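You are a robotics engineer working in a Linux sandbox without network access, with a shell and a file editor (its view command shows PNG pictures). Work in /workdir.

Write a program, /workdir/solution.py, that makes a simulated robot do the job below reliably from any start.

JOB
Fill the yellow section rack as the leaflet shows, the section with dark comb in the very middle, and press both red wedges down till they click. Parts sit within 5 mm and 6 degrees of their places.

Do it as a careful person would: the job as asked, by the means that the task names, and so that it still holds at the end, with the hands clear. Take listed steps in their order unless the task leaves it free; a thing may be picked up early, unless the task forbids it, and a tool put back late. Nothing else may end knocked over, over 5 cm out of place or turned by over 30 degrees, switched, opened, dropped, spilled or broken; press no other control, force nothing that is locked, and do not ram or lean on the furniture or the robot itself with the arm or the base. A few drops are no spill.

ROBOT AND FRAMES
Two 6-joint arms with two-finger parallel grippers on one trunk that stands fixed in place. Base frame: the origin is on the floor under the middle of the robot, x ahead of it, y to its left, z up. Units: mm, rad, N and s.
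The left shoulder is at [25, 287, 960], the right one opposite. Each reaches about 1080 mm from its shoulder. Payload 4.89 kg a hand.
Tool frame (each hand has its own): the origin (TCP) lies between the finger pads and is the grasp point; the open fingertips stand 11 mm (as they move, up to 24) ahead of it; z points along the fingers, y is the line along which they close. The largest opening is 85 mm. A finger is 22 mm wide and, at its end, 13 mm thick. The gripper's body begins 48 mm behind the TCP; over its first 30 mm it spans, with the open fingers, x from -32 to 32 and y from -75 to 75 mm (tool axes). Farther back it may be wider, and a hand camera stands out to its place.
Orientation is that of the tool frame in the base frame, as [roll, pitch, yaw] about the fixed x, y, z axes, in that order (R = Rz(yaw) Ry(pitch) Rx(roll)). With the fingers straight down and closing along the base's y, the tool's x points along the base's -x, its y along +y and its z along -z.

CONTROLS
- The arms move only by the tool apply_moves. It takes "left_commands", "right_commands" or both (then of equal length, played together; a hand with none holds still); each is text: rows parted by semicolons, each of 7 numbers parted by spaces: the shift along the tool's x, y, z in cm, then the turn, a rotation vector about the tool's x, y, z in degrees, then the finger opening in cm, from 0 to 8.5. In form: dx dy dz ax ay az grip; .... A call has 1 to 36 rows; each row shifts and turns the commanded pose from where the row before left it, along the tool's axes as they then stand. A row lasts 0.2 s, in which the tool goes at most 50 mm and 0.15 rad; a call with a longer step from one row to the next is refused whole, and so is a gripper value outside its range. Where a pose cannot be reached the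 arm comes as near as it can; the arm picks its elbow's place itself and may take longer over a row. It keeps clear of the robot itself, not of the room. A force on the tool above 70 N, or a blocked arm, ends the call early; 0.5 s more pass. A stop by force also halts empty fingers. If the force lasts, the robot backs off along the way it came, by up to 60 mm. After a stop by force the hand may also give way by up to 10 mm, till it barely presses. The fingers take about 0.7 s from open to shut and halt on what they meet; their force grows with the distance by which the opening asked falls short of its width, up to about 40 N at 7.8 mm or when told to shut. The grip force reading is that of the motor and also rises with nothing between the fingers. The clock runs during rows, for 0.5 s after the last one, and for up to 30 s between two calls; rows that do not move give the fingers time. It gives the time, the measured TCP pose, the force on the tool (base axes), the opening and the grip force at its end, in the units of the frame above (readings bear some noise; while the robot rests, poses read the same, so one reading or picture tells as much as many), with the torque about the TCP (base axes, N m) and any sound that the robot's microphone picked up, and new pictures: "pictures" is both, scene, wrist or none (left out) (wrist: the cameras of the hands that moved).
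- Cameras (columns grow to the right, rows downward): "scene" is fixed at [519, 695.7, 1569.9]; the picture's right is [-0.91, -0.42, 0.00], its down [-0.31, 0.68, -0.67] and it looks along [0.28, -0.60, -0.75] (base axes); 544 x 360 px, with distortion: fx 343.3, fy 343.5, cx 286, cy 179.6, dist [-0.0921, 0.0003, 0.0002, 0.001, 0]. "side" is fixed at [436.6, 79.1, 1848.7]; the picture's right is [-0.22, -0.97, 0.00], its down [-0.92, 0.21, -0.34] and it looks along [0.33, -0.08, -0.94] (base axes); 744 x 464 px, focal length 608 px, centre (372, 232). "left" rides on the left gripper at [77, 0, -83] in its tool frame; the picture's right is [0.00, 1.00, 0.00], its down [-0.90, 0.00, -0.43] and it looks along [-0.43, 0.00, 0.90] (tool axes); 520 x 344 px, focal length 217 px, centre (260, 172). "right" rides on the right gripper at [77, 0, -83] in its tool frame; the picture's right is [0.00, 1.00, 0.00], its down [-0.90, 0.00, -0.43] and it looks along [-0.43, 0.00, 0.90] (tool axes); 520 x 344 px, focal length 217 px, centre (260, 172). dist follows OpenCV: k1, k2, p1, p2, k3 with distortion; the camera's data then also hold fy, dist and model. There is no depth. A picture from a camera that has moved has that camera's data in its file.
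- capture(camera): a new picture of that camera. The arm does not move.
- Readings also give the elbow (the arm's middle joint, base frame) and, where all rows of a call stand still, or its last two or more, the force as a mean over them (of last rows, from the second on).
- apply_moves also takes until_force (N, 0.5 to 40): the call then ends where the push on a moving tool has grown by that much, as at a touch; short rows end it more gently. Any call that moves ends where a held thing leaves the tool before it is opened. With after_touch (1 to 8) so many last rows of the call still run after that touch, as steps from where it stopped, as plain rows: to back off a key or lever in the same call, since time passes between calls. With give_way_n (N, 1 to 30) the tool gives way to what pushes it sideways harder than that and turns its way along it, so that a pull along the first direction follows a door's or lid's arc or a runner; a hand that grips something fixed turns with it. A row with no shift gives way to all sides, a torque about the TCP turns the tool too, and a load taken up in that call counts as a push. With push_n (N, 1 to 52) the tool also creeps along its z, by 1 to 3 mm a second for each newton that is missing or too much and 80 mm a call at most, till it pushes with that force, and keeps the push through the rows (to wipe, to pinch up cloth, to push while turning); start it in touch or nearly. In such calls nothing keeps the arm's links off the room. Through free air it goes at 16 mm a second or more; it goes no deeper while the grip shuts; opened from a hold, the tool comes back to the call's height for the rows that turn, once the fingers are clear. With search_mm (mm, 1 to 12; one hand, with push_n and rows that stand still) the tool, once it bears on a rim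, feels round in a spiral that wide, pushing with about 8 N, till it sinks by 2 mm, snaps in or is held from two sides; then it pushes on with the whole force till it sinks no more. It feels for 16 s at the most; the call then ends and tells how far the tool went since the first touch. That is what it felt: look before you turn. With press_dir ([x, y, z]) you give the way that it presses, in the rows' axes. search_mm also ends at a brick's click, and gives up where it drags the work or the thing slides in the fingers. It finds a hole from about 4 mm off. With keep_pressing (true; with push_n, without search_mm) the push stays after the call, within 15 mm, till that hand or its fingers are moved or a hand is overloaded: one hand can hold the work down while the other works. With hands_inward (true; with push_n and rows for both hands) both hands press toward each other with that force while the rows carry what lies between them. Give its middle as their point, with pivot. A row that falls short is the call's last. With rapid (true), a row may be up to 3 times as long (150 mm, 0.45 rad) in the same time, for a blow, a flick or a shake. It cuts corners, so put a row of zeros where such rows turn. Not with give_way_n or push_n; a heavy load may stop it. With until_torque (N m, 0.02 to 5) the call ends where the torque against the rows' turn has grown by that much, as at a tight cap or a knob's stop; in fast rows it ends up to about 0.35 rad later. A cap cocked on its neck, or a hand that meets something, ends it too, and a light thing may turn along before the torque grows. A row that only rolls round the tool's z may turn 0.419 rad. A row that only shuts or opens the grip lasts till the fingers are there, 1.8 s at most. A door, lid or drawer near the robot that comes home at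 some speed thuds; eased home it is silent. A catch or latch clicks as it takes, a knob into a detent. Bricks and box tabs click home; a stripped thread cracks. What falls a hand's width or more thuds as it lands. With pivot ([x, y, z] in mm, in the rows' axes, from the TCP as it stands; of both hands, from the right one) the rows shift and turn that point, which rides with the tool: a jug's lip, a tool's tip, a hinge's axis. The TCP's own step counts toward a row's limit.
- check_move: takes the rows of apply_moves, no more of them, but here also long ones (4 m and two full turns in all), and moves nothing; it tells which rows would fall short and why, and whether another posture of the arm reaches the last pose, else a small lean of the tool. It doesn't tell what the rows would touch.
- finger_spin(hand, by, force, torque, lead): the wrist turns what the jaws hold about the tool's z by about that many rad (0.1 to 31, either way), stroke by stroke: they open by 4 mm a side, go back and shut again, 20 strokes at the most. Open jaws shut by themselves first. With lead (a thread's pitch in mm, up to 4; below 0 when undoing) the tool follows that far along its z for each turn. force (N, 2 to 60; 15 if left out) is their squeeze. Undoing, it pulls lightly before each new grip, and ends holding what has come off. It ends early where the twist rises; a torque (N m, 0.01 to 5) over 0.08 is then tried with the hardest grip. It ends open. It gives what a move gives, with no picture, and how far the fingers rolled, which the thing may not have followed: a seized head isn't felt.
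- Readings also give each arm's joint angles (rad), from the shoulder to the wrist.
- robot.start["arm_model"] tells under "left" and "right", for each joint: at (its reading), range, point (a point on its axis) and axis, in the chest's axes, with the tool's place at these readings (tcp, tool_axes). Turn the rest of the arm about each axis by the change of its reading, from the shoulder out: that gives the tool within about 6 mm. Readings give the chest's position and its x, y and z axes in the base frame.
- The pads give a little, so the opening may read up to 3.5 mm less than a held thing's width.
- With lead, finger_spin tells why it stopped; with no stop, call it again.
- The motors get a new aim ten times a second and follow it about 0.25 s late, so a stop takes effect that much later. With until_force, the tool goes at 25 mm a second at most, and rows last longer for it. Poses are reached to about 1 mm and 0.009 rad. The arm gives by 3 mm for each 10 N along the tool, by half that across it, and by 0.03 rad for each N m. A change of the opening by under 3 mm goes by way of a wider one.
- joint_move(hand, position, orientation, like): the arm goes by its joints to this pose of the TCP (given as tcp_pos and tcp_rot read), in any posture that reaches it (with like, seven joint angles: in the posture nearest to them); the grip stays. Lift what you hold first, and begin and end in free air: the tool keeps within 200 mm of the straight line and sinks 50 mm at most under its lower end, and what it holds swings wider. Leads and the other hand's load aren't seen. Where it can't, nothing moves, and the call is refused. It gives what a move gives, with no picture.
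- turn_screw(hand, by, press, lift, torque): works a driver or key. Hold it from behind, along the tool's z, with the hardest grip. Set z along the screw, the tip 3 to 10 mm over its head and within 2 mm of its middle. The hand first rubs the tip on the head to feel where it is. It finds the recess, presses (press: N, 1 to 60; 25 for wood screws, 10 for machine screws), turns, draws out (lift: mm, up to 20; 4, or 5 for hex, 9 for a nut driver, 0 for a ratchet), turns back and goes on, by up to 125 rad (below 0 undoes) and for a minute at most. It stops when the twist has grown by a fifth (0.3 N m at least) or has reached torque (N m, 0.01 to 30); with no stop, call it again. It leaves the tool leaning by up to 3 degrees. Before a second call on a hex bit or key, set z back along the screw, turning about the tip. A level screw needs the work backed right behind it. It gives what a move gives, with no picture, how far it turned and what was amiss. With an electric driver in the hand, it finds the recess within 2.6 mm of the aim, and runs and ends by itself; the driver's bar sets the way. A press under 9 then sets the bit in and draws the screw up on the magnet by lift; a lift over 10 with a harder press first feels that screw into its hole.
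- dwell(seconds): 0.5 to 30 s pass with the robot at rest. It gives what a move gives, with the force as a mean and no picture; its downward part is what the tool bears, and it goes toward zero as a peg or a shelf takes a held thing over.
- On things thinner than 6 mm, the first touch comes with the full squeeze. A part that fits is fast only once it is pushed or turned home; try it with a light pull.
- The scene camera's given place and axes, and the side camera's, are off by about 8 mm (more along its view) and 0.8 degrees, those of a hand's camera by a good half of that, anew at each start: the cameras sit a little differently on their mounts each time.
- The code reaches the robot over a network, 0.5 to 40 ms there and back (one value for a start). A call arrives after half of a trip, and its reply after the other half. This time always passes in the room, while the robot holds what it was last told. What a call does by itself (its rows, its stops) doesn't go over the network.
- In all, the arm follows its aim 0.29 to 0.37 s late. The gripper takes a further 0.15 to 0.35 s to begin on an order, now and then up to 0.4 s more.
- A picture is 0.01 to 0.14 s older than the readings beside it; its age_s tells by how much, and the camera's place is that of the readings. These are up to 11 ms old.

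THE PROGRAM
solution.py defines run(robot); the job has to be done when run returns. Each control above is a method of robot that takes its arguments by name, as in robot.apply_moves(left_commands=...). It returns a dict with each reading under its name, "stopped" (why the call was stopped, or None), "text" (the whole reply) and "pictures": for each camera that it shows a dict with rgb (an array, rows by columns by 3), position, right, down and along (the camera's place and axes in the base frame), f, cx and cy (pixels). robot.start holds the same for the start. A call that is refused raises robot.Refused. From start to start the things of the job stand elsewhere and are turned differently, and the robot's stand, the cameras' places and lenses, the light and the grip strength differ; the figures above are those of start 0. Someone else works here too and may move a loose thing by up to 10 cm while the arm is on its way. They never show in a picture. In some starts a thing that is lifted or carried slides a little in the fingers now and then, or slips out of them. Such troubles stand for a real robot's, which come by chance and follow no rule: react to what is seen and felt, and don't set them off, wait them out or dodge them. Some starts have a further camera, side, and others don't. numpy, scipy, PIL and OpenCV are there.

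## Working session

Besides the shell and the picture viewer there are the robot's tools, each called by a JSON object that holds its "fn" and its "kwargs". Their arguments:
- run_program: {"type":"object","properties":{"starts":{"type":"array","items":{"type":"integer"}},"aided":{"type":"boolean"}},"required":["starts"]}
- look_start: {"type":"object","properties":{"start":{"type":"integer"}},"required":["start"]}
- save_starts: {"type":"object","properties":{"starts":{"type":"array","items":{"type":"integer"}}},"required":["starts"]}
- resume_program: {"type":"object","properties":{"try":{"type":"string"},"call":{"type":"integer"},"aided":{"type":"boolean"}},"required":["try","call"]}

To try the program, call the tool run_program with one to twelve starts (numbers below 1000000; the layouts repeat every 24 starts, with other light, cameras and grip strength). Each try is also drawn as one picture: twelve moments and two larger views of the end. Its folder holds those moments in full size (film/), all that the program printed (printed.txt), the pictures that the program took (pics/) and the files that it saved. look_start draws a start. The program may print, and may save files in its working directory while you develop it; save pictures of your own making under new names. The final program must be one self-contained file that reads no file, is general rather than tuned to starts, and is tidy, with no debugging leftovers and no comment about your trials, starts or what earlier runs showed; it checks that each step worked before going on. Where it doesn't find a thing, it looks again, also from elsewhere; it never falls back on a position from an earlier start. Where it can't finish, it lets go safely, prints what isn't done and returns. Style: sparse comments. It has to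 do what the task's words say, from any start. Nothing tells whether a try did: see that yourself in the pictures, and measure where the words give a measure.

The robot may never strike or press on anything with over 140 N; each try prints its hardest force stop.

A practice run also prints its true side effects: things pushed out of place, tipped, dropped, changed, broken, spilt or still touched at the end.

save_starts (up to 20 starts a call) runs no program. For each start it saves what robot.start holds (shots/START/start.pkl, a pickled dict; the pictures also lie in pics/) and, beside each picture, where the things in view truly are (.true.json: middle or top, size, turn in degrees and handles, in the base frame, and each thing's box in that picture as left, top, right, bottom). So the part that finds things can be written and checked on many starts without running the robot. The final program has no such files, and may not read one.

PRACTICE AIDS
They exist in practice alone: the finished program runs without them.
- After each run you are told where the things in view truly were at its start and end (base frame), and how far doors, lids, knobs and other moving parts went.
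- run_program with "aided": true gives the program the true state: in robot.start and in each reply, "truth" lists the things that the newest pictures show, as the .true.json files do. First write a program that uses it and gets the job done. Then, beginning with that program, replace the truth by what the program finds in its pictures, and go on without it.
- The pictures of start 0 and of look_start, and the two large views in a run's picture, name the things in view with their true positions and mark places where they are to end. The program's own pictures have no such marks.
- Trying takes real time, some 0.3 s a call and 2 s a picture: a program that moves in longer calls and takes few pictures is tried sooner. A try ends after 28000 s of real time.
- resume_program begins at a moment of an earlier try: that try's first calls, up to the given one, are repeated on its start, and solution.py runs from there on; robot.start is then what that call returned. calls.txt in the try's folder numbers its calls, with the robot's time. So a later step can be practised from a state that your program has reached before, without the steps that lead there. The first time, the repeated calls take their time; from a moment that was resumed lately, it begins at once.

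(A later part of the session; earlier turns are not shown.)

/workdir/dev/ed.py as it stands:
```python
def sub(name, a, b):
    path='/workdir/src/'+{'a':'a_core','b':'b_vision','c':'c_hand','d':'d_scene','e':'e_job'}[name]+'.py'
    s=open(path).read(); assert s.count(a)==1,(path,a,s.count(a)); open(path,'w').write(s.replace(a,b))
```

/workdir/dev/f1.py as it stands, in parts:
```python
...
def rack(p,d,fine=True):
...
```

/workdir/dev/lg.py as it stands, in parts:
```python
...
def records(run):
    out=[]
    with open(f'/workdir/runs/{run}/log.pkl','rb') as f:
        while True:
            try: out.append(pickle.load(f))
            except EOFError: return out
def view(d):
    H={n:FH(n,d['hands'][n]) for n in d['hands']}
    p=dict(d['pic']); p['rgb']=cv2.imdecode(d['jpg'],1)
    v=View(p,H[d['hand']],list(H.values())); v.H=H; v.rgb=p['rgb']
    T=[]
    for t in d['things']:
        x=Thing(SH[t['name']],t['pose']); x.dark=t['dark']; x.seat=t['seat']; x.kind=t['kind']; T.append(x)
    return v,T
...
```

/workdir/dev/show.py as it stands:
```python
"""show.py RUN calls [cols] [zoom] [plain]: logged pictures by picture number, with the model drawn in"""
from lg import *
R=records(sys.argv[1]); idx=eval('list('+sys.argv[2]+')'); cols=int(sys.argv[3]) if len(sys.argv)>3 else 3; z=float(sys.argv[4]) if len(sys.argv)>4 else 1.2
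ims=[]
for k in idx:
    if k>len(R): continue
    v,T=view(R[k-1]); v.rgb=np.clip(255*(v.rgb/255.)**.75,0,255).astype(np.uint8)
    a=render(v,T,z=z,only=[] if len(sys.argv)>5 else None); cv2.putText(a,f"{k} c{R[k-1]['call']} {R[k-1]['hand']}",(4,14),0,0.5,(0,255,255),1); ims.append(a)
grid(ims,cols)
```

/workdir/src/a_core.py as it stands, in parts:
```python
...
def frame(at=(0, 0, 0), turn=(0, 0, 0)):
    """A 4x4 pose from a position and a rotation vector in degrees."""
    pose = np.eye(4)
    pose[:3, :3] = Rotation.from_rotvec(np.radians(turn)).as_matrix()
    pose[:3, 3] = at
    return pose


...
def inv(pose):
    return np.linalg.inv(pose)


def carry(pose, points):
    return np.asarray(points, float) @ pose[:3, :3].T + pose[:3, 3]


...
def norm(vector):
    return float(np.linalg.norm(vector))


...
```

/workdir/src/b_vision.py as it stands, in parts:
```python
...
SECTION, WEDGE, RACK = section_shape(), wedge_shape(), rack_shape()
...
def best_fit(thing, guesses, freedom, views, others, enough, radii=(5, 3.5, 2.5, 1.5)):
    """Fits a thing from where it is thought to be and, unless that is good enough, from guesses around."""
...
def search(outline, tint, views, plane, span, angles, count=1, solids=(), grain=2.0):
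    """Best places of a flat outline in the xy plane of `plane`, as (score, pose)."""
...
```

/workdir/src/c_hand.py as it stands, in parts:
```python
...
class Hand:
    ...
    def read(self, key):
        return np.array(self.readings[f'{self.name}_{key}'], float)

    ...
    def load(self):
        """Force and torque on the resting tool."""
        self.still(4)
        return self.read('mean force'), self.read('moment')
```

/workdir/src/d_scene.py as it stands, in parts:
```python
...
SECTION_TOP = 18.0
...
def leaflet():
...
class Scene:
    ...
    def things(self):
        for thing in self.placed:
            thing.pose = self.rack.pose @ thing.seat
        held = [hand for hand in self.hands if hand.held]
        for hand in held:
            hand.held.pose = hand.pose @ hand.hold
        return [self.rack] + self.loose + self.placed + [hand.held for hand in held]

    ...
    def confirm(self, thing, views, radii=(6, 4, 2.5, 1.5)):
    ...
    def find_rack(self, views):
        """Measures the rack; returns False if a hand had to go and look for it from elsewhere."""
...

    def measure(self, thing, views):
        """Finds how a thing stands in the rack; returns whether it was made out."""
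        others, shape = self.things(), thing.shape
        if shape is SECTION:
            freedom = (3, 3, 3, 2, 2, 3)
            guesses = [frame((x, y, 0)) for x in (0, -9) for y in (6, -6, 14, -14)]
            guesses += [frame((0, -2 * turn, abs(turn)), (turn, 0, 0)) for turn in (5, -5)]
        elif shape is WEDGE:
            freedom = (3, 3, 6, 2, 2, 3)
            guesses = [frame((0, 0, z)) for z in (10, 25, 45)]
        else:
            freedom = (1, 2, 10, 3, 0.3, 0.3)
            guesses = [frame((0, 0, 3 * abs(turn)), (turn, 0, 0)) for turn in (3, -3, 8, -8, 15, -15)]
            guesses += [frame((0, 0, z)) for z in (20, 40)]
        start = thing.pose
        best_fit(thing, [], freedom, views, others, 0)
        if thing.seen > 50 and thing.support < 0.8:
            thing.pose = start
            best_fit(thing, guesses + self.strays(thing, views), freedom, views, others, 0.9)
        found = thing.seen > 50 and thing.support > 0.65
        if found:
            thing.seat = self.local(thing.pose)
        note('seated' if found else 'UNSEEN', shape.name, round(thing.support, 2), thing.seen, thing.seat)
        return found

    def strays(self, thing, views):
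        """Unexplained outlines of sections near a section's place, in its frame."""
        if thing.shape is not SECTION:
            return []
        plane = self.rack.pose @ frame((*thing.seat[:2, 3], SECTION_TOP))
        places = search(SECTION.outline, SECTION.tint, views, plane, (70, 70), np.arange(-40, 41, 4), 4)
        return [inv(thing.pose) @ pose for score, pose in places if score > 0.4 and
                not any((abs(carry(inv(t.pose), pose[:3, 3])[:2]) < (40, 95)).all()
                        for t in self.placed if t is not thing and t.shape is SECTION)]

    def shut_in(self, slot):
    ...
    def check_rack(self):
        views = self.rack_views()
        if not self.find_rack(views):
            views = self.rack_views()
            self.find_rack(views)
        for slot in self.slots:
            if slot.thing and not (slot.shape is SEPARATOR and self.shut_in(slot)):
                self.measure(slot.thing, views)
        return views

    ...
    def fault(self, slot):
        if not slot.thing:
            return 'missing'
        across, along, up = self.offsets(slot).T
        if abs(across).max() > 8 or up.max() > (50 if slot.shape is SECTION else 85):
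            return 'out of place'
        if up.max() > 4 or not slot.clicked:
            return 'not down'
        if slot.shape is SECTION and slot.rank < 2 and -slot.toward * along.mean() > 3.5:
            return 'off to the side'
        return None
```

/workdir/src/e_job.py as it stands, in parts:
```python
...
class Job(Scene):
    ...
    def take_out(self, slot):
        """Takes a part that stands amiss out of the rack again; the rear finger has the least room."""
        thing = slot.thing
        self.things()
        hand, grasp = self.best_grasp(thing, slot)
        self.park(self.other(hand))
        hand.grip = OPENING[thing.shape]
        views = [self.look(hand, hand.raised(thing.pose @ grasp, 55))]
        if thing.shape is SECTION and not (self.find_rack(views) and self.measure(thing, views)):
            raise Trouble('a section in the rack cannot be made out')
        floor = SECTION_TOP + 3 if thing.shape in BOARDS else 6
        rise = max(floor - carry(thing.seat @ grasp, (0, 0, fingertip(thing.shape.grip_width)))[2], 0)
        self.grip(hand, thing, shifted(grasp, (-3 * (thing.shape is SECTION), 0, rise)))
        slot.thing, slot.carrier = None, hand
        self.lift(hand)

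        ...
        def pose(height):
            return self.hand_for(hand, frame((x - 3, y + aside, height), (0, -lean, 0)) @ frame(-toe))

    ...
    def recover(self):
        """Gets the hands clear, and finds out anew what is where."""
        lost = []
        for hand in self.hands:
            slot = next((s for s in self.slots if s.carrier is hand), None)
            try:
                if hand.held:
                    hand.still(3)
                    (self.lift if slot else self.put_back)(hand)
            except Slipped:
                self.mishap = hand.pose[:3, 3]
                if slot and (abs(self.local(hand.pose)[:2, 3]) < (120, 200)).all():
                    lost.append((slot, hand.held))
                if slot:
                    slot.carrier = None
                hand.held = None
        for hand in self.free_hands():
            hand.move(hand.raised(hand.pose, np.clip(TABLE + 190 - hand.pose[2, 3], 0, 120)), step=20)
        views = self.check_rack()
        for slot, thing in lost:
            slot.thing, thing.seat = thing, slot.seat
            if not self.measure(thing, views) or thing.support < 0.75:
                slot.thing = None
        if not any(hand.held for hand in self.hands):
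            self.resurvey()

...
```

View /workdir/v/a.png

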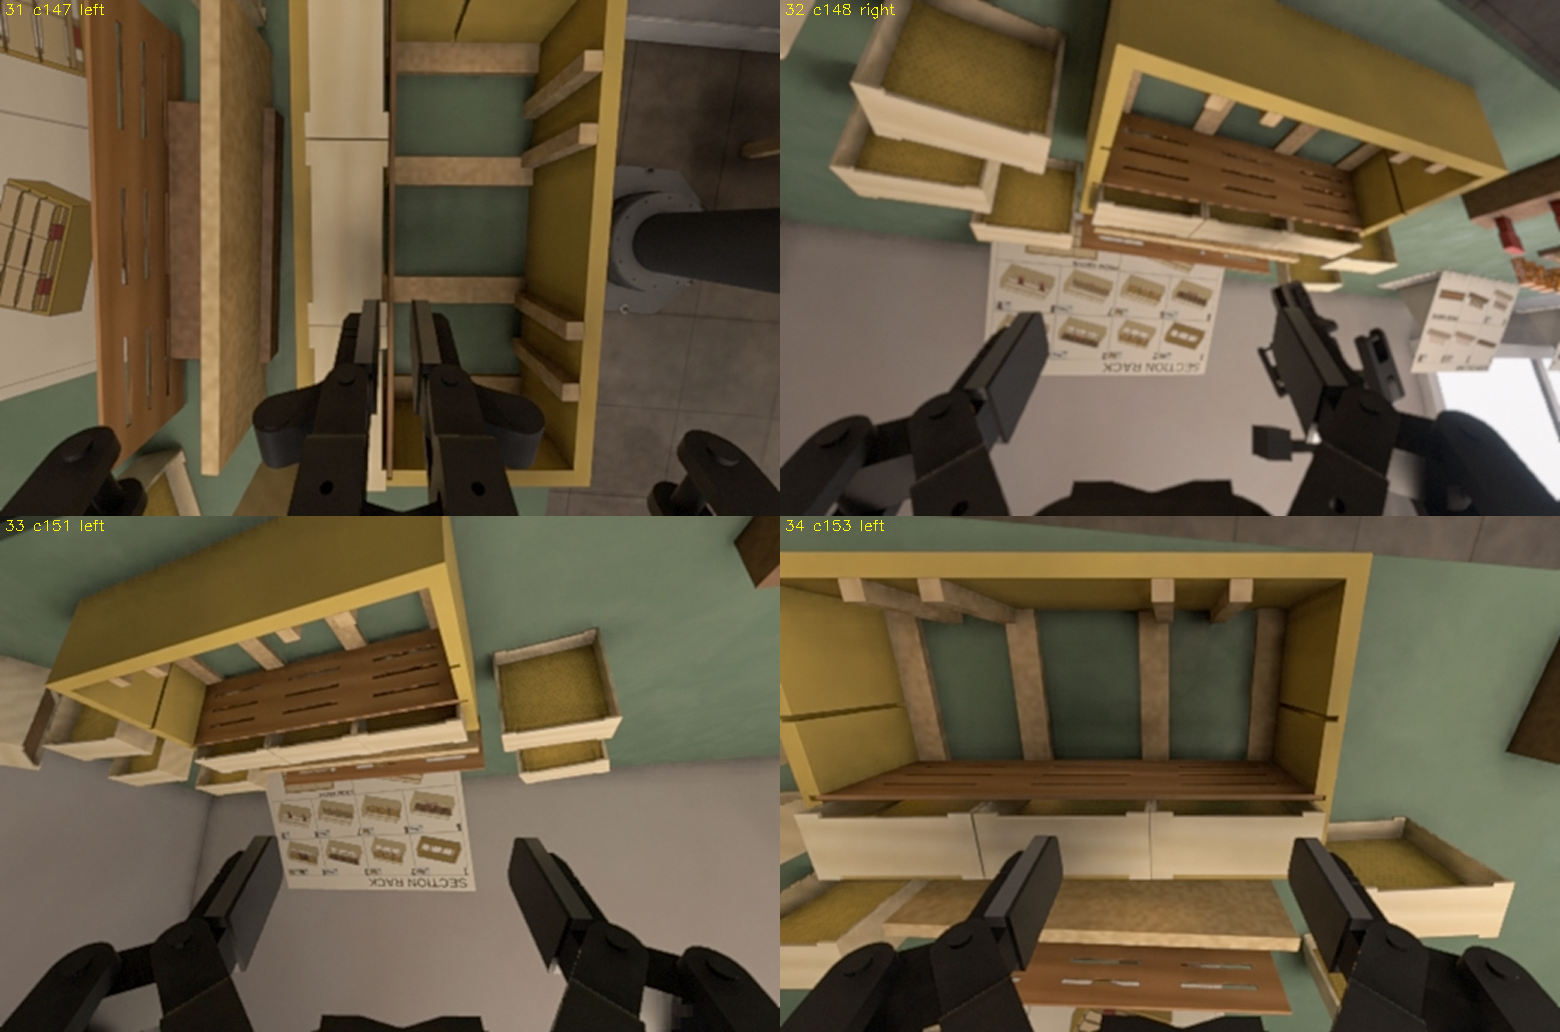

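```bash
cd /workdir; sed -n 572,640p runs/023_start103/printed.txt | cut -c1-215 | grep -v "^feel\|seated section\|^  fits \[(0.[89]"
```

```text
   [389 l t=635.6 n=7  p=[751.2, 443.0, 967.4] r=[-0.12, 0.27, 36.7] F=[-1.0, -0.8, 0.0] M=[0.04, -0.02, 0.01] w=45.8 g=41.9  ]
   [390 l t=639.2 n=15  p=[643.8, 110.3, 968.4] r=[-0.09, 0.4, -1.29] F=[-0.4, 0.2, 0.5] M=[0.0, -0.03, -0.04] w=45.8 g=41.5  ]
   [391 picture 67 left]
confirm 1 <rack [726.1, 22.9, 838.0][0.0, 0.0, -1.36] sup=0.96/245>
  fits [(0.78), (0.78), (0.48), (0.48), (0.78), (0.52), (0.32), (0.3), (0.62), (0.78), (0.48), (0.49), (0.78)] 147 [1.0, 0.0, -1.4][0.11, 0.16, 0.16]
   [392 l t=641.8 n=4  p=[643.5, 110.1, 945.6] r=[0.21, 0.11, -1.81] F=[-0.4, -0.6, 0.0] M=[0.04, 0.0, 0.03] w=45.8 g=42.1  ]
   [393 l t=642.6 n=1  p=[642.6, 109.5, 944.3] r=[0.21, 0.11, -1.81] F=[-0.6, -0.2, -0.6] M=[-0.01, 0.02, 0.0] w=45.8 g=41.8  ]
   [394 l t=645.5 n=11 8 p=[642.4, 109.3, 912.6] r=[0.21, -0.0, -1.81] F=[1.0, 0.5, 0.7] M=[0.0, -0.05, 0.02] w=45.8 g=41.7  ]
   [395 l t=648.8 n=13 12 p=[642.9, 109.0, 872.3] r=[0.21, 0.11, -1.81] F=[1.3, 0.3, -0.6] M=[-0.01, -0.01, -0.02] w=45.8 g=41.4  ]
   [396 l t=651.7 n=11 10 p=[643.0, 109.6, 866.2] r=[-0.02, 0.17, -1.81] F=[-2.0, 0.8, 6.6] M=[-0.1, 0.08, 0.02] w=45.8 g=41.6  {'heard': 'snap'}]
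   [397 l t=653.6 n=2  p=[643.0, 109.6, 866.2] r=[-0.09, 0.17, -1.81] F=[0.1, 0.8, -0.2] M=[-0.02, 0.02, -0.02] w=54.9 g=0.1  ]
   [398 l t=655.0 n=4  p=[643.0, 109.8, 919.0] r=[-0.09, 0.17, -1.81] F=[-0.3, 0.0, -0.8] M=[-0.04, -0.01, -0.01] w=54.9 g=0.0  ]
   [399 picture 68 left]
confirm 1 <rack [725.7, 23.0, 838.0][0.0, 0.0, -1.26] sup=0.88/197>
  fits [(0.74)] 101 [1.2, -0.3, -1.7][-0.15, 1.06, -0.72]
  fits [(0.74), (0.87), (0.58), (0.33)] 109 [-2.4, -1.3, 5.8][-0.43, -0.58, -0.87]
seated wedge 0.87 109 [-86.0, 83.7, 30.3][-0.43, -0.58, -0.87]
   [400 l t=657.9 n=9  p=[607.8, 180.5, 998.1] r=[-8.0, -44.51, -20.03] F=[0.8, -0.1, -1.0] M=[0.01, -0.01, 0.02] w=85.2 g=0.0  ]
   [401 picture 69 left]
   [402 l t=661.0 n=11  p=[752.7, 90.8, 942.3] r=[-0.11, 7.79, -1.39] F=[-0.3, 0.5, 0.1] M=[0.02, -0.03, 0.01] w=85.2 g=0.0  ]
   [403 picture 70 left]
   [404 l t=663.0 n=6  p=[748.9, -44.4, 942.8] r=[0.36, 8.08, -1.43] F=[0.5, -0.5, 1.4] M=[0.01, -0.04, 0.02] w=85.2 g=0.1  ]
   [405 picture 71 left]
confirm 3 <rack [725.7, 23.0, 838.0][0.0, 0.0, -1.27] sup=0.90/859>
seated follower board 0.93 495 [-70.7, 1.0, 0.3][0.04, -0.25, 0.29]
  fits [(0.57)] 358 [-1.0, 2.9, -0.7][0.31, 3.09, 0.73]
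  fits [(0.57), (0.43), (0.29), (0.35)] 358 [-1.0, 2.9, -0.7][0.31, 3.09, 0.73]
UNSEEN wedge 0.57 358 [-86.0, 83.7, 30.3][-0.43, -0.58, -0.87]
STEP left wedge not down press 2
   [406 l t=669.2 n=15  p=[640.5, 104.9, 946.0] r=[0.25, -0.07, -91.19] F=[0.2, 0.5, 0.1] M=[-0.03, -0.04, -0.01] w=0.0 g=32.9  ]
   [407 l t=670.9 n=5  p=[642.1, 109.4, 905.0] r=[-0.3, 0.03, -91.19] F=[0.8, -0.1, -0.3] M=[0.05, -0.04, 0.01] w=0.0 g=33.1  ]
   [408 l t=672.0 n=2 4 p=[640.6, 108.0, 900.0] r=[-0.3, 0.12, -91.19] F=[0.0, -0.2, 0.0] M=[-0.02, 0.0, 0.01] w=0.0 g=32.3  ]
   [409 l t=676.3 n=18 22 p=[641.0, 109.6, 887.9] r=[-0.06, -0.12, -91.08] F=[-1.8, 0.9, 10.9] M=[0.0, 0.02, 0.02] w=0.0 g=31.8  ]
   [410 l t=677.5 n=3  p=[641.0, 109.6, 888.0] r=[-0.25, 0.07, -91.08] F=[-0.9, -0.1, 3.1] M=[0.02, 0.02, 0.0] w=0.0 g=32.1  ]
   [411 l t=679.2 n=5  p=[641.6, 107.6, 944.1] r=[-0.34, -0.01, -91.19] F=[0.2, -0.6, 0.9] M=[-0.01, 0.05, 0.0] w=0.0 g=32.9  ]
   [412 l t=682.9 n=15  p=[609.3, 180.9, 999.6] r=[-8.15, -44.43, -20.42] F=[-0.5, -0.2, -0.4] M=[0.0, 0.0, 0.03] w=85.3 g=0.1  ]
   [413 picture 72 left]
   [414 l t=685.9 n=11  p=[752.1, 92.5, 942.0] r=[0.0, 7.79, -1.4] F=[0.1, -0.4, -1.0] M=[-0.01, 0.02, 0.04] w=85.3 g=0.0  ]
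   [415 picture 73 left]
   [416 l t=687.9 n=6  p=[749.1, -46.5, 944.1] r=[0.09, 8.42, -0.89] F=[0.1, -0.6, 0.2] M=[0.0, -0.02, 0.04] w=85.3 g=0.1  ]
   [417 picture 74 left]
confirm 3 <rack [725.6, 23.1, 838.0][0.0, 0.0, -1.28] sup=0.92/852>
```

```bash
cd /workdir/dev; cat > _r.py <<'E'
from ed import sub
sub('d','''    def measure(self, thing, views):
        """Finds how a thing stands in the rack; returns whether it was made out."""
        others, shape = self.things(), thing.shape
''','''    def measure(self, slot, views):
        """Finds how a part stands in the rack; returns whether it was made out."""
        others, thing, shape = self.things(), slot.thing, slot.shape
''')
sub('d','''        start = thing.pose
        best_fit(thing, [], freedom, views, others, 0)
        if thing.seen > 50 and thing.support < 0.8:
            thing.pose = start
            best_fit(thing, guesses + self.strays(thing, views), freedom, views, others, 0.9)
''','''        last = inv(slot.seat) @ thing.seat
        best_fit(thing, [], freedom, views, others, 0)
        if thing.seen > 50 and (thing.support < 0.8 or last[2, 3] > 3):
            thing.pose = self.rack.pose @ slot.seat
            best_fit(thing, [last] + guesses + self.strays(slot, views), freedom, views, others, 0.9)
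''')
sub('d','''    def strays(self, thing, views):
        """Unexplained outlines of sections near a section's place, in its frame."""
        if thing.shape is not SECTION:
            return []
        plane = self.rack.pose @ frame((*thing.seat[:2, 3], SECTION_TOP))
        places = search(SECTION.outline, SECTION.tint, views, plane, (70, 70), np.arange(-40, 41, 4), 4)
        return [inv(thing.pose) @ pose for score, pose in places if score > 0.4 and
                not any((abs(carry(inv(t.pose), pose[:3, 3])[:2]) < (40, 95)).all()
                        for t in self.placed if t is not thing and t.shape is SECTION)]
''','''    def strays(self, slot, views):
        """Unexplained outlines of sections near a section's place, in its frame."""
        if slot.shape is not SECTION:
            return []
        plane = self.rack.pose @ slot.seat
        places = search(SECTION.outline, SECTION.tint, views, plane, (70, 70), np.arange(-40, 41, 4), 4)
        return [inv(plane) @ pose for score, pose in places if score > 0.4 and
                not any((abs(carry(inv(t.pose), pose[:3, 3])[:2]) < (40, 95)).all()
                        for t in self.placed if t is not slot.thing and t.shape is SECTION)]
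''')
sub('d','self.measure(slot.thing, views)','self.measure(slot, views)')
sub('e','self.find_rack(views) and self.measure(thing, views)):\n            raise','self.find_rack(views) and self.measure(slot, views)):\n            raise')
sub('e','self.find_rack(views) and self.measure(thing, views)):\n            self.check','self.find_rack(views) and self.measure(slot, views)):\n            self.check')
sub('e','if not self.measure(thing, views) or','if not self.measure(slot, views) or')
sub('d','''        if up.max() > 4 or not slot.clicked:''','''        if up.max() > (10 if slot.shape is WEDGE else 4) or not slot.clicked:''')
E
python3 _r.py
cat > m1.py <<'E'
"""replays measure() on logged pictures: m1.py RUN 'first picture numbers' n"""
from lg import *
exec(open('/workdir/src/d_scene.py').read())
VERB=False
def note(*a):
    if VERB: print(*[np.round(x[:3,3],1) if isinstance(x,np.ndarray) and x.shape==(4,4) else x for x in a if not isinstance(x,Thing)])
def scene(R,ks):
    V=[view(R[k-1])[0] for k in ks]; T=view(R[ks[-1]-1])[1]
    s=Scene.__new__(Scene); s.hands=[]; s.rack=T[0]; s.slots=leaflet(); s.loose=[t for t in T if t.kind=='loose']
    for sl,t in zip(s.slots,[t for t in T if t.kind=='placed']): sl.thing=t; sl.clicked=True
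    s.confirm(s.rack,V)
    return s,V
if __name__=='__main__':
    R=records(sys.argv[1]); VERB=True
    for ks in eval(sys.argv[2]):
        s,V=scene(R,ks); print(ks)
        sl=[x for x in s.slots if x.thing][-1]
        s.measure(sl,V); print(s.fault(sl))
E
python3 m1.py 023_start100 "[[31,32],[33,34,35],[36,37,38]]"; python3 m1.py 023_start103 "[[68],[69,70,71],[72,73,74]]"; python3 show.py 023_start103 "[68,69,70,71]" 2 1.6
```

```text
confirm 2
[31, 32]
confirm 1
[68]Traceback (most recent call last):
  File "/workdir/dev/m1.py", line 18, in <module>
    s.measure(sl,V); print(s.fault(sl))
    ~~~~~~~~~^^^^^^
  File "<string>", line 326, in measure
  File "<string>", line 254, in best_fit
NameError: name 'note' is not defined. Did you mean: 'None'?
Traceback (most recent call last):
  File "/workdir/dev/m1.py", line 18, in <module>
    s.measure(sl,V); print(s.fault(sl))
    ~~~~~~~~~^^^^^^
  File "<string>", line 326, in measure
  File "<string>", line 254, in best_fit
NameError: name 'note' is not defined. Did you mean: 'None'?
```

View /workdir/v/a.png

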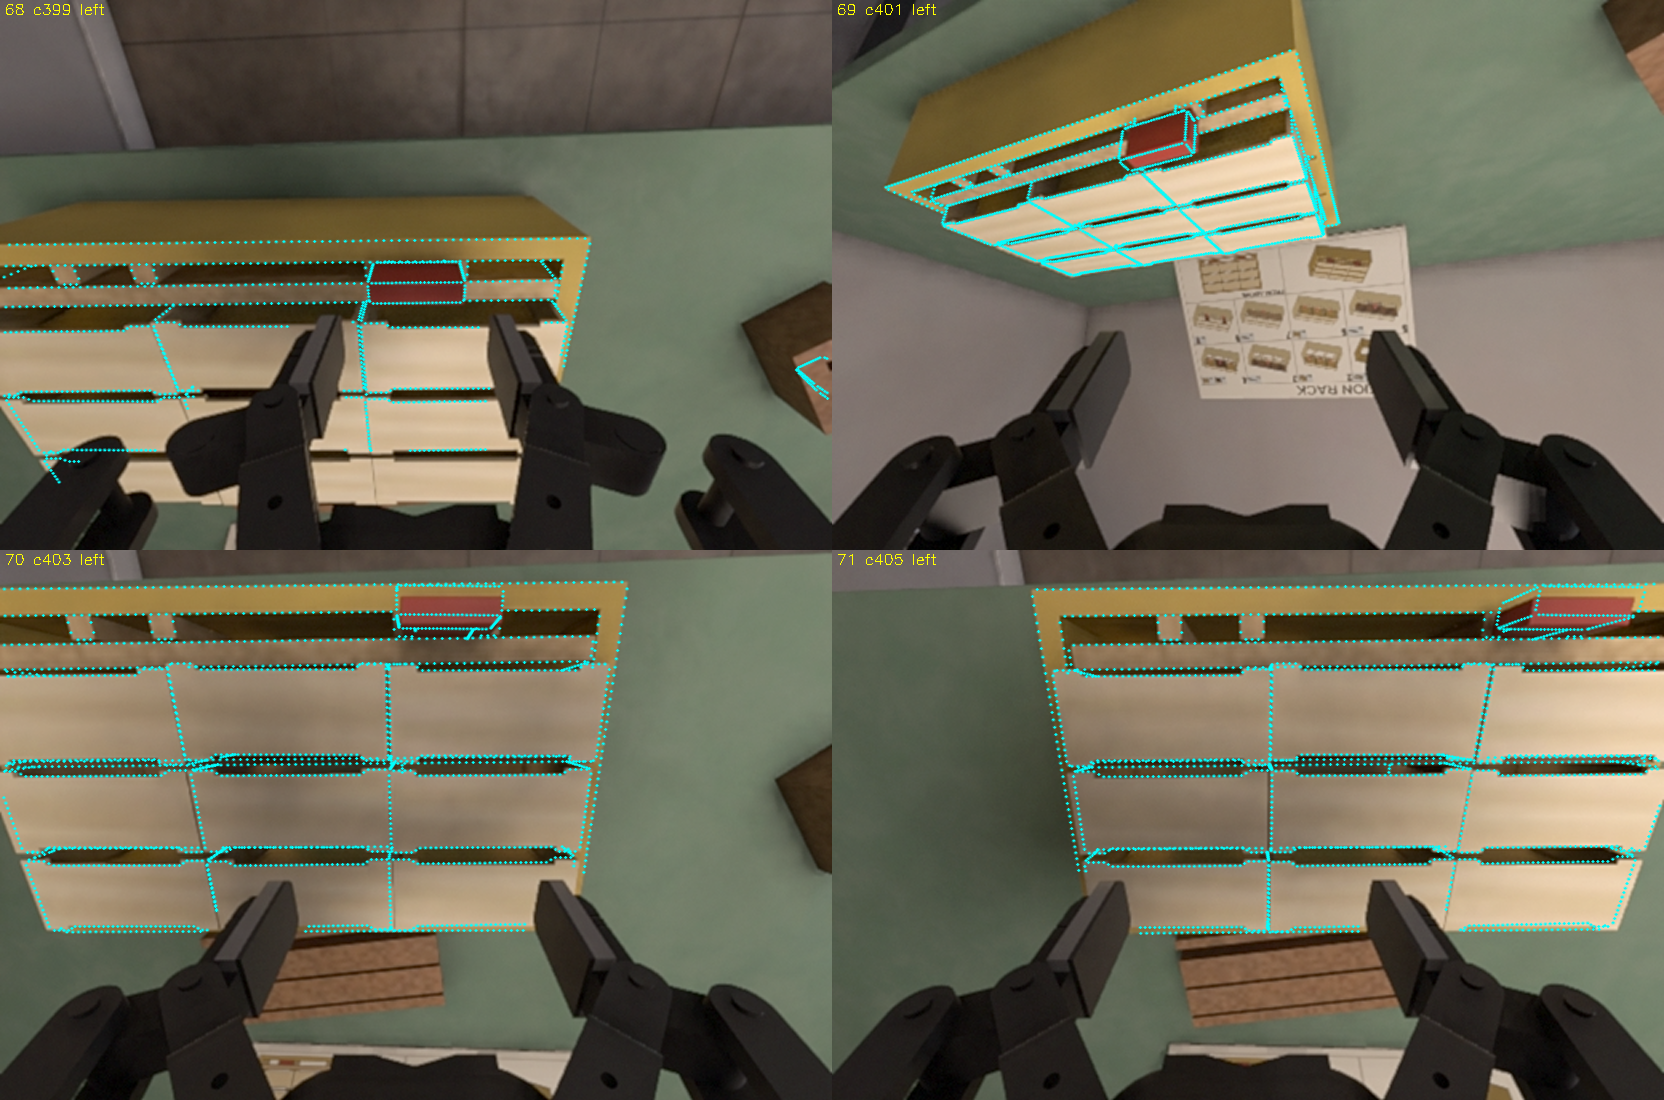

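```bash
cd /workdir/dev; sed -i 's/^def note(\*a):/import lg\ndef note(*a):/; s/^def scene(R,ks):/lg.note=note\ndef scene(R,ks):/' m1.py; python3 m1.py 023_start100 "[[31,32],[33,34,35],[36,37,38]]"; python3 m1.py 023_start103 "[[68],[69,70,71],[72,73,74]]"
```

```text
confirm 2
[31, 32]
  fits [np.float64(0.69)] 422 [-0.4 -0.4  1.7]
  fits [np.float64(0.69), np.float64(0.69), np.float64(0.5), np.float64(0.46), np.float64(0.56), np.float64(0.48), np.float64(0.44), np.float64(0.43), np.float64(0.74), np.float64(0.77)] 429 [ 0.2  2.3 42.3]
seated separator 0.77 429 [39.1  2.3 41.3]
not down
confirm 3
[33, 34, 35]
  fits [np.float64(0.41)] 764 [-1.8 -0.7 -1.4]
  fits [np.float64(0.78), np.float64(0.41), np.float64(0.64), np.float64(0.61), np.float64(0.32), np.float64(0.32), np.float64(0.3), np.float64(0.28), np.float64(0.49), np.float64(0.48)] 734 [ 0.2  0.  -0.5]
seated separator 0.78 734 [39.1  0.  -1.5]
None
confirm 3
[36, 37, 38]
  fits [np.float64(0.39)] 728 [-0.5 -2.6 -1.1]
  fits [np.float64(0.72), np.float64(0.39), np.float64(0.59), np.float64(0.53), np.float64(0.31), np.float64(0.31), np.float64(0.27), np.float64(0.27), np.float64(0.46), np.float64(0.44)] 734 [-0.1  0.  -0.3]
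seated separator 0.72 734 [38.8  0.  -1.3]
None
confirm 1
[68]
  fits [np.float64(0.74)] 101 [ 1.2 -0.3 -1.7]
  fits [np.float64(0.74), np.float64(0.74), np.float64(0.87), np.float64(0.58), np.float64(0.33)] 109 [-2.4 -1.3  5.8]
seated wedge 0.87 109 [-86.   83.7  30.3]
None
confirm 3
[69, 70, 71]
  fits [np.float64(0.58)] 358 [-1.   2.9 -0.7]
  fits [np.float64(0.85), np.float64(0.58), np.float64(0.46), np.float64(0.42), np.float64(0.31)] 359 [ 0.3 -0.1  1.7]
seated wedge 0.85 359 [-83.3  84.9  26.2]
None
confirm 3
[72, 73, 74]
  fits [np.float64(0.56)] 358 [-1.   2.7 -1. ]
  fits [np.float64(0.88), np.float64(0.56), np.float64(0.43), np.float64(0.42), np.float64(0.26)] 353 [ 0.3 -0.2  1.4]
seated wedge 0.88 353 [-83.3  84.8  25.9]
None
```

```bash
cd /workdir; grep -n "candidates\|^confirm 1[0-9]\|TROUBLE" runs/023_start100/printed.txt | grep -v "<section\|candidates section" | cut -c1-150; for r in runs/02[23]_*; do echo $r $(grep -m1 "candidates separator" $r/printed.txt | cut -c22-) $(grep -m2 "confirm 12 <separator" $r/printed.txt | grep -o "sup=[0-9.]*"); done
```

```text
44:candidates follower board [0.96, 0.79, 0.76, 0.65, 0.43, 0.42]
45:confirm 14 <follower board [889.6, 34.9, 836.0][0.0, 0.0, 0.99] sup=0.86/1847>
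46:candidates separator [0.72, 0.62, 0.43, 0.37, 0.36, 0.29, 0.28]
47:confirm 14 <separator [925.6, 35.5, 835.0][0.0, 0.0, 0.97] sup=0.81/1395>
48:confirm 14 <separator [960.4, 35.8, 835.0][0.0, 0.0, 0.96] sup=0.74/1207>
49:candidates wedge [0.94, 0.92, 0.68, 0.64, 0.62, 0.61, 0.61]
50:confirm 14 <wedge [656.0, 441.6, 842.0][0.0, 0.0, -5.03] sup=0.41/332>
51:confirm 14 <wedge [656.5, 442.2, 836.0][0.0, 0.0, -6.96] sup=0.34/341>
52:confirm 14 <wedge [711.6, 437.5, 842.0][0.0, 0.0, -3.91] sup=0.58/533>
53:confirm 14 <wedge [712.0, 438.7, 836.0][0.0, 0.0, -6.44] sup=0.40/531>
351:TROUBLE the fingers did not close on a separator
402:candidates follower board [0.96, 0.77, 0.61, 0.44, 0.42, 0.39]
403:confirm 10 <follower board [886.7, 34.4, 836.0][0.0, 0.0, 1.39] sup=0.84/1486>
404:candidates separator [0.58, 0.46, 0.43, 0.38, 0.37, 0.31, 0.27]
405:confirm 10 <separator [961.6, 36.3, 835.0][0.0, 0.0, 1.33] sup=0.74/1076>
406:candidates wedge [0.95, 0.92, 0.73, 0.68, 0.68, 0.66, 0.64]
407:confirm 10 <wedge [655.3, 441.8, 842.0][0.0, 0.0, -4.31] sup=0.53/319>
408:confirm 10 <wedge [655.9, 444.0, 836.0][0.0, 0.0, -4.32] sup=0.46/328>
409:confirm 10 <wedge [711.3, 437.5, 842.0][0.0, 0.0, -4.36] sup=0.58/533>
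410:confirm 10 <wedge [711.3, 438.1, 836.0][0.0, 0.0, -4.98] sup=0.33/536>
441:TROUBLE the fingers did not close on a separator
492:candidates follower board [0.97, 0.76, 0.55, 0.45, 0.44, 0.44]
493:confirm 10 <follower board [886.6, 34.4, 836.0][0.0, 0.0, 1.33] sup=0.73/956>
494:candidates separator [0.44, 0.42, 0.38, 0.37, 0.35, 0.32, 0.31]
495:candidates wedge [0.93, 0.93, 0.72, 0.71, 0.62, 0.62, 0.62]
496:confirm 10 <wedge [711.1, 437.4, 842.0][0.0, 0.0, -4.67] sup=0.67/483>
497:confirm 10 <wedge [711.1, 438.7, 836.0][0.0, 0.0, -5.24] sup=0.52/465>
498:confirm 10 <wedge [655.0, 441.7, 842.0][0.0, 0.0, -4.31] sup=0.58/539>
499:confirm 10 <wedge [655.3, 442.7, 836.0][0.0, 0.0, -5.18] sup=0.35/529>
629:TROUBLE no separator was found
679:candidates follower board [0.95, 0.75, 0.51, 0.49, 0.44, 0.41]
680:confirm 10 <follower board [886.6, 34.3, 836.0][0.0, 0.0, 1.31] sup=0.80/1323>
681:candidates separator [0.55, 0.44, 0.37, 0.35, 0.3, 0.29, 0.28]
682:confirm 10 <separator [961.6, 36.4, 835.0][0.0, 0.0, 1.36] sup=0.65/937>
683:candidates wedge [0.95, 0.94, 0.67, 0.66, 0.64, 0.63, 0.63]
684:confirm 10 <wedge [711.3, 437.4, 842.0][0.0, 0.0, -4.48] sup=0.69/429>
685:confirm 10 <wedge [711.8, 440.7, 836.0][0.0, 0.0, -4.87] sup=0.55/424>
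686:confirm 10 <wedge [655.5, 441.5, 842.0][0.0, 0.0, -3.79] sup=0.68/403>
687:confirm 10 <wedge [655.5, 441.5, 836.0][0.0, 0.0, -3.71] sup=0.50/400>
runs/022_start16 [0.75, 0.68, 0.46, 0.3, 0.29, 0.26, 0.26]
runs/022_start18 [0.83, 0.44, 0.42, 0.28, 0.27, 0.26, 0.25]
runs/022_start19 [0.8, 0.64, 0.46, 0.32, 0.3, 0.25, 0.25]
runs/022_start20 [0.78, 0.72, 0.45, 0.4, 0.37, 0.26, 0.24]
runs/022_start21 [0.93, 0.58, 0.48, 0.31, 0.3, 0.27, 0.27]
runs/022_start23 [0.9, 0.48, 0.46, 0.28, 0.26, 0.25, 0.24]
runs/022_start24 [0.87, 0.56, 0.45, 0.37, 0.29, 0.28, 0.28]
runs/022_start3 [0.82, 0.55, 0.45, 0.34, 0.34, 0.32, 0.26]
runs/023_start100 [0.72, 0.62, 0.43, 0.37, 0.36, 0.29, 0.28]
runs/023_start101 [0.69, 0.46, 0.44, 0.28, 0.27, 0.24, 0.24]
runs/023_start102 [0.81, 0.64, 0.44, 0.32, 0.27, 0.26, 0.26]
runs/023_start103 [0.9, 0.68, 0.38, 0.35, 0.31, 0.28, 0.27]
runs/023_start104 [0.88, 0.57, 0.46, 0.24, 0.23, 0.22, 0.22]
runs/023_start105 [0.86, 0.57, 0.4, 0.32, 0.32, 0.3, 0.29]
runs/023_start106 [0.89, 0.55, 0.45, 0.3, 0.29, 0.26, 0.25]
runs/023_start107 [0.86, 0.56, 0.43, 0.27, 0.25, 0.24, 0.24]
runs/023_start108 [0.75, 0.74, 0.51, 0.35, 0.27, 0.27, 0.26]
runs/023_start109 [0.89, 0.5, 0.45, 0.39, 0.29, 0.27, 0.26]
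runs/023_start110 [0.94, 0.65, 0.48, 0.34, 0.27, 0.26, 0.25]
runs/023_start111 [0.81, 0.5, 0.44, 0.36, 0.36, 0.32, 0.25]
```

```bash
cd /workdir; grep -n "confirm.*separator\|confirm.*follower\|grasp.*separator" runs/023_start101/printed.txt | cut -c1-150; sed -n 308,326p runs/023_start101/printed.txt | cut -c1-200; for r in runs/02[23]_*; do echo $r $(grep -m1 "candidates wedge" $r/printed.txt | cut -c17-36) $(grep -m4 "confirm 14 <wedge" $r/printed.txt | grep "842.0" | grep -o "sup=[0-9.]*"); done
```

```text
45:confirm 14 <follower board [881.0, 24.5, 836.0][0.0, 0.0, -11.07] sup=0.80/2317>
47:confirm 14 <separator [916.4, 17.4, 835.0][0.0, 0.0, -11.1] sup=0.81/1751>
48:confirm 14 <separator [941.0, -38.7, 835.0][0.0, 0.0, -11.13] sup=0.62/1117>
146:grasp right <separator [916.4, 17.4, 835.0][0.0, 0.0, -11.1] sup=0.81/1751> 14.9 [ -0. -36.  -3.] 15.0
149:confirm 1 <separator [916.1, 17.4, 835.0][0.0, 0.0, -11.07] sup=0.99/190>
308:grasp right <separator [941.0, -38.7, 835.0][0.0, 0.0, -11.13] sup=0.62/1117> 16.1 [ -0. -46.  -3.] 15.0
312:confirm 1 <separator [941.1, -38.7, 835.0][0.0, 0.0, -11.15] sup=0.98/108>
516:confirm 1 <follower board [877.2, 25.2, 836.0][0.0, 0.0, -11.1] sup=1.00/109>
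grasp right <separator [941.0, -38.7, 835.0][0.0, 0.0, -11.13] sup=0.62/1117> 16.1 [ -0. -46.  -3.] 15.0
   [204 l t=345.8 n=15  p=[561.2, 379.4, 1050.4] r=[0.32, -0.0, -0.32] F=[0.0, 0.2, 0.0] M=[-0.02, -0.02, 0.01] w=46.5 g=0.2  ]
   [205 r t=349.8 n=17  p=[932.2, -84.2, 889.2] r=[13.48, 10.6, -100.61] F=[0.3, -0.4, -0.2] M=[0.03, -0.01, 0.0] w=16.4 g=0.1  ]
   [206 picture 41 right]
confirm 1 <separator [941.1, -38.7, 835.0][0.0, 0.0, -11.15] sup=0.98/108>
   [207 r t=351.1 n=3  p=[932.0, -84.1, 866.1] r=[13.11, 11.06, -100.6] F=[-0.2, 0.1, 0.0] M=[0.04, 0.01, 0.01] w=16.4 g=0.0  ]
   [208 r t=354.1 n=12 5 p=[933.1, -84.3, 832.5] r=[13.11, 11.06, -100.6] F=[-0.1, 0.5, 0.2] M=[0.01, 0.01, -0.03] w=16.4 g=0.0  ]
   [209 r t=355.6 n=2  p=[933.2, -84.3, 832.6] r=[13.11, 11.06, -100.6] F=[-0.5, -0.7, 0.2] M=[-0.04, 0.0, 0.02] w=2.8 g=37.4  ]
   [210 r t=356.4 n=1  p=[933.1, -84.3, 832.6] r=[13.11, 11.06, -100.6] F=[-0.1, -0.8, -0.6] M=[0.06, -0.02, -0.01] w=2.8 g=37.3  ]
   [211 r t=358.2 n=6  p=[932.8, -84.2, 856.9] r=[13.01, 10.97, -100.61] F=[0.7, 0.2, -0.5] M=[-0.02, -0.03, 0.01] w=2.8 g=37.9  ]
   [212 r t=360.2 n=7  p=[927.0, -83.0, 956.4] r=[15.65, 8.17, -100.17] F=[-0.1, -0.6, -0.8] M=[-0.07, 0.01, -0.02] w=2.8 g=37.3  ]
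   [213 r t=363.4 n=13  p=[695.2, -12.5, 955.0] r=[11.63, 12.25, -87.12] F=[-0.2, -0.8, 0.0] M=[-0.06, 0.0, 0.02] w=2.8 g=38.3  ]
   [214 picture 42 right]
   [215 l t=365.9 n=9  p=[588.3, 185.3, 997.7] r=[-6.84, -44.62, -16.58] F=[0.7, 0.9, 0.4] M=[-0.01, -0.01, -0.01] w=85.1 g=0.2  ]
   [216 picture 43 left]
confirm 2 <rack [713.3, 35.6, 838.0][0.0, 0.0, 2.26] sup=0.90/573>
  fits [(0.61), (0.63), (0.61), (0.29), (0.15), (0.21), (0.15), (0.63), (0.63), (0.26), (0.22), (0.21), (0.2), (0.2), (0.26), (0.59), (0.25), (0.67), (0.18), (0.25), (0.21), (0.28), (0.19), (0.18), (0
   [217 l t=371.2 n=9  p=[558.9, 380.7, 1050.3] r=[-0.32, -0.0, 0.09] F=[-0.4, 0.1, 0.2] M=[0.02, 0.01, 0.03] w=85.1 g=0.1  ]
   [218 r t=373.3 n=7  p=[697.9, -60.7, 957.7] r=[11.23, 11.84, -87.16] F=[-0.3, -0.7, -0.4] M=[-0.03, 0.01, -0.02] w=2.8 g=38.0  ]
runs/022_start16 [0.95, 0.95, 0.69, sup=0.67 sup=0.60
runs/022_start18 [0.91, 0.9, 0.65, 0 sup=0.53 sup=0.61
runs/022_start19 [0.94, 0.8, 0.67, 0 sup=0.70 sup=0.56
runs/022_start20 [0.94, 0.91, 0.66, sup=0.48 sup=0.63
runs/022_start21 [0.94, 0.93, 0.67, sup=0.68 sup=0.62
runs/022_start23 [0.93, 0.79, 0.66, sup=0.60 sup=0.48
runs/022_start24 [0.95, 0.93, 0.64, sup=0.65 sup=0.59
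runs/022_start3 [0.94, 0.93, 0.66, sup=0.65 sup=0.56
runs/023_start100 [0.94, 0.92, 0.68, sup=0.41 sup=0.58
runs/023_start101 [0.93, 0.92, 0.63, sup=0.58 sup=0.79
runs/023_start102 [0.93, 0.91, 0.64, sup=0.68 sup=0.51
runs/023_start103 [0.95, 0.94, 0.68, sup=0.67 sup=0.62
runs/023_start104 [0.92, 0.92, 0.65, sup=0.73 sup=0.58
runs/023_start105 [0.93, 0.92, 0.64, sup=0.67 sup=0.56
runs/023_start106 [0.94, 0.93, 0.64, sup=0.59 sup=0.61
runs/023_start107 [0.94, 0.94, 0.68, sup=0.63 sup=0.60
runs/023_start108 [0.95, 0.95, 0.71, sup=0.64 sup=0.60
runs/023_start109 [0.93, 0.93, 0.68, sup=0.48 sup=0.64
runs/023_start110 [0.95, 0.94, 0.67, sup=0.58 sup=0.63
runs/023_start111 [0.94, 0.92, 0.65, sup=0.52 sup=0.56
```

```bash
cd /workdir; python3 - <<'E'
import glob,re
for f in sorted(glob.glob('runs/0[12][0-9]_*/printed.txt')):
    L=open(f).read().split('\n')
    for i,l in enumerate(L):
        if l.startswith('candidates') and L[i-1].startswith('confirm') and re.match(r'confirm [123] ',L[i-1]):
            print(f.split('/')[1],i,L[i-1][:75],'|',l[:45],'|',L[i+1][:75])
E
```

```text
015_start0 13 confirm 1 <rack [705.7, 12.1, 838.0][0.0, 0.0, -3.25] sup=0.11/248> | candidates rack [0.45, 0.24, 0.17, 0.17, 0.14 | confirm 1 <rack [636.1, 34.1, 838.0][0.0, 0.0, 8.62] sup=0.82/286>
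015_start0 179 confirm 1 <rack [635.2, 33.8, 838.0][0.0, 0.0, 7.98] sup=0.06/189> | candidates rack [0.11, 0.1, 0.06, 0.06, 0.06] | placed <wedge [542.0, 105.5, 863.2][1.55, -0.17, 1.48] sup=0.23/110> [-82.1
015_start0 194 confirm 1 <rack [635.6, 33.7, 838.0][0.0, 0.0, 8.24] sup=0.08/231> | candidates rack [0.12, 0.08, 0.08, 0.06, 0.06 |    [483 l t=766.6 n=5  p=[562.3, 89.8, 989.7] r=[0.38, 0.03, 8.51] F=[0.4, 
015_start0 199 confirm 1 <rack [636.6, 34.1, 838.0][0.0, 0.0, 8.39] sup=0.03/318> | candidates rack [0.14, 0.12, 0.12, 0.11, 0.09 |    [486 r t=772.8 n=4  p=[546.2, -156.6, 1061.0] r=[-0.21, 0.11, 0.21] F=[0
015_start0 203 confirm 1 <rack [636.4, 34.0, 838.0][0.0, 0.0, 8.6] sup=0.09/245> | candidates rack [0.11, 0.1, 0.09, 0.09, 0.07] | Traceback (most recent call last):
016_start10 279 confirm 1 <separator [946.0, 2.0, 835.0][0.0, 0.0, -10.55] sup=0.98/172> | candidates separator [0.51, 0.34, 0.31, 0.3,  | confirm 1 <separator [942.3, -17.4, 835.0][0.0, 0.0, -10.59] sup=0.94/176>
016_start10 410 confirm 1 <rack [726.4, 33.7, 838.0][0.0, 0.0, -0.79] sup=0.62/213> | candidates rack [0.32, 0.27, 0.19, 0.16, 0.15 |    [299 r t=500.9 n=5  p=[681.8, -222.0, 1009.4] r=[0.15, -0.48, 89.18] F=[
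016_start11 253 confirm 1 <rack [708.3, 3.0, 838.0][0.0, 0.0, 0.79] sup=0.36/224> | candidates rack [0.43, 0.29, 0.18, 0.15, 0.14 | confirm 1 <rack [719.3, 2.9, 838.0][0.0, 0.0, 1.03] sup=0.99/223>
016_start2 287 confirm 1 <separator [945.5, 28.9, 835.0][0.0, 0.0, -3.52] sup=0.91/211> | candidates separator [0.58, 0.37, 0.28, 0.26, | confirm 1 <separator [945.5, 28.9, 835.0][0.0, 0.0, -3.52] sup=0.91/211>
```

```bash
cd /workdir; ls shots/4 shots/4/pics; python3 - <<'E'
import json,glob
d=json.load(open(glob.glob('/workdir/shots/4/pics/*scene*.true.json')[0])); print(str(d)[:500])
E
```

```text
shots/4:
pics
start.pkl

shots/4/pics:
000_left.json
000_left.png
000_left.true.json
000_right.json
000_right.png
000_right.true.json
000_scene.json
000_scene.png
000_scene.true.json
000_side.json
000_side.png
000_side.true.json
{'time_s': 0.0, 'things': [{'name': 'section rack', 'centre': [731.0, 14.0, 789.0], 'size': [351.0, 203.0, 98.0], 'yaw': -86.0, 'tilt': 0, 'foot_top_z': [740.0, 838.0], 'box': [208, 107, 353, 259]}, {'name': 'new section', 'centre': [661.0, 288.0, 794.0], 'size': [108.0, 47.0, 108.0], 'yaw': -90.0, 'tilt': 0, 'foot_top_z': [740.0, 848.0], 'box': [302, 74, 338, 122]}, {'name': 'new section', 'centre': [755.0, 314.0, 794.0], 'size': [108.0, 47.0, 108.0], 'yaw': -98.0, 'tilt': 0, 'foot_top_z': [740
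```

```bash
cd /workdir; cat > dev/sv.py <<'E'
import glob,re,json,sys,numpy as np
for f in sorted(glob.glob(f'/workdir/runs/{sys.argv[1]}_*/printed.txt')):
    n=int(re.search(r'start(\d+)',f).group(1)); T=[]
    for j in glob.glob(f'/workdir/shots/{n%24}/pics/*.true.json'): T+=json.load(open(j))['things']
    out=[]
    for l in open(f):
        m=re.match(r'grasp \w+ <(\w+)[^\[]*\[([-\d.]+), ([-\d.]+)',l) or re.match(r'calibrated \w+ <(\w+)[^\[]*\[([-\d.]+), ([-\d.]+)',l)
        if m:
            p=np.array([float(m.group(2)),float(m.group(3))]); k=m.group(1)
            c=[t['centre'][:2] for t in T if k in t['name'] and (k=='rack' or 'rack' not in t['name']) and 'block' not in t['name']]
            d=min((p-x for x in np.array(c)),key=np.linalg.norm)
            if np.linalg.norm(d)>5: out.append(f'{k} {np.round(d)}')
    print(f.split('/')[-2],out)
E
python3 dev/sv.py '02[0-3]'
```

```text
020_start11 []
020_start14 []
020_start3 []
020_start8 []
021_start10 []
021_start11 []
021_start14 []
021_start3 []
021_start8 []
022_start16 []
022_start18 ['section [ -42. -257.]']
022_start19 []
022_start20 []
022_start21 []
022_start23 []
022_start24 []
022_start3 ['separator [-2. -5.]', 'wedge [ -67. -133.]']
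023_start100 ['separator [-156.  -14.]', 'separator [-155.  -14.]']
023_start101 ['separator [-11. -50.]']
023_start102 ['section [5. 1.]']
023_start103 []
023_start104 []
023_start105 []
023_start106 []
023_start107 []
023_start108 []
023_start109 []
023_start110 []
023_start111 []
```

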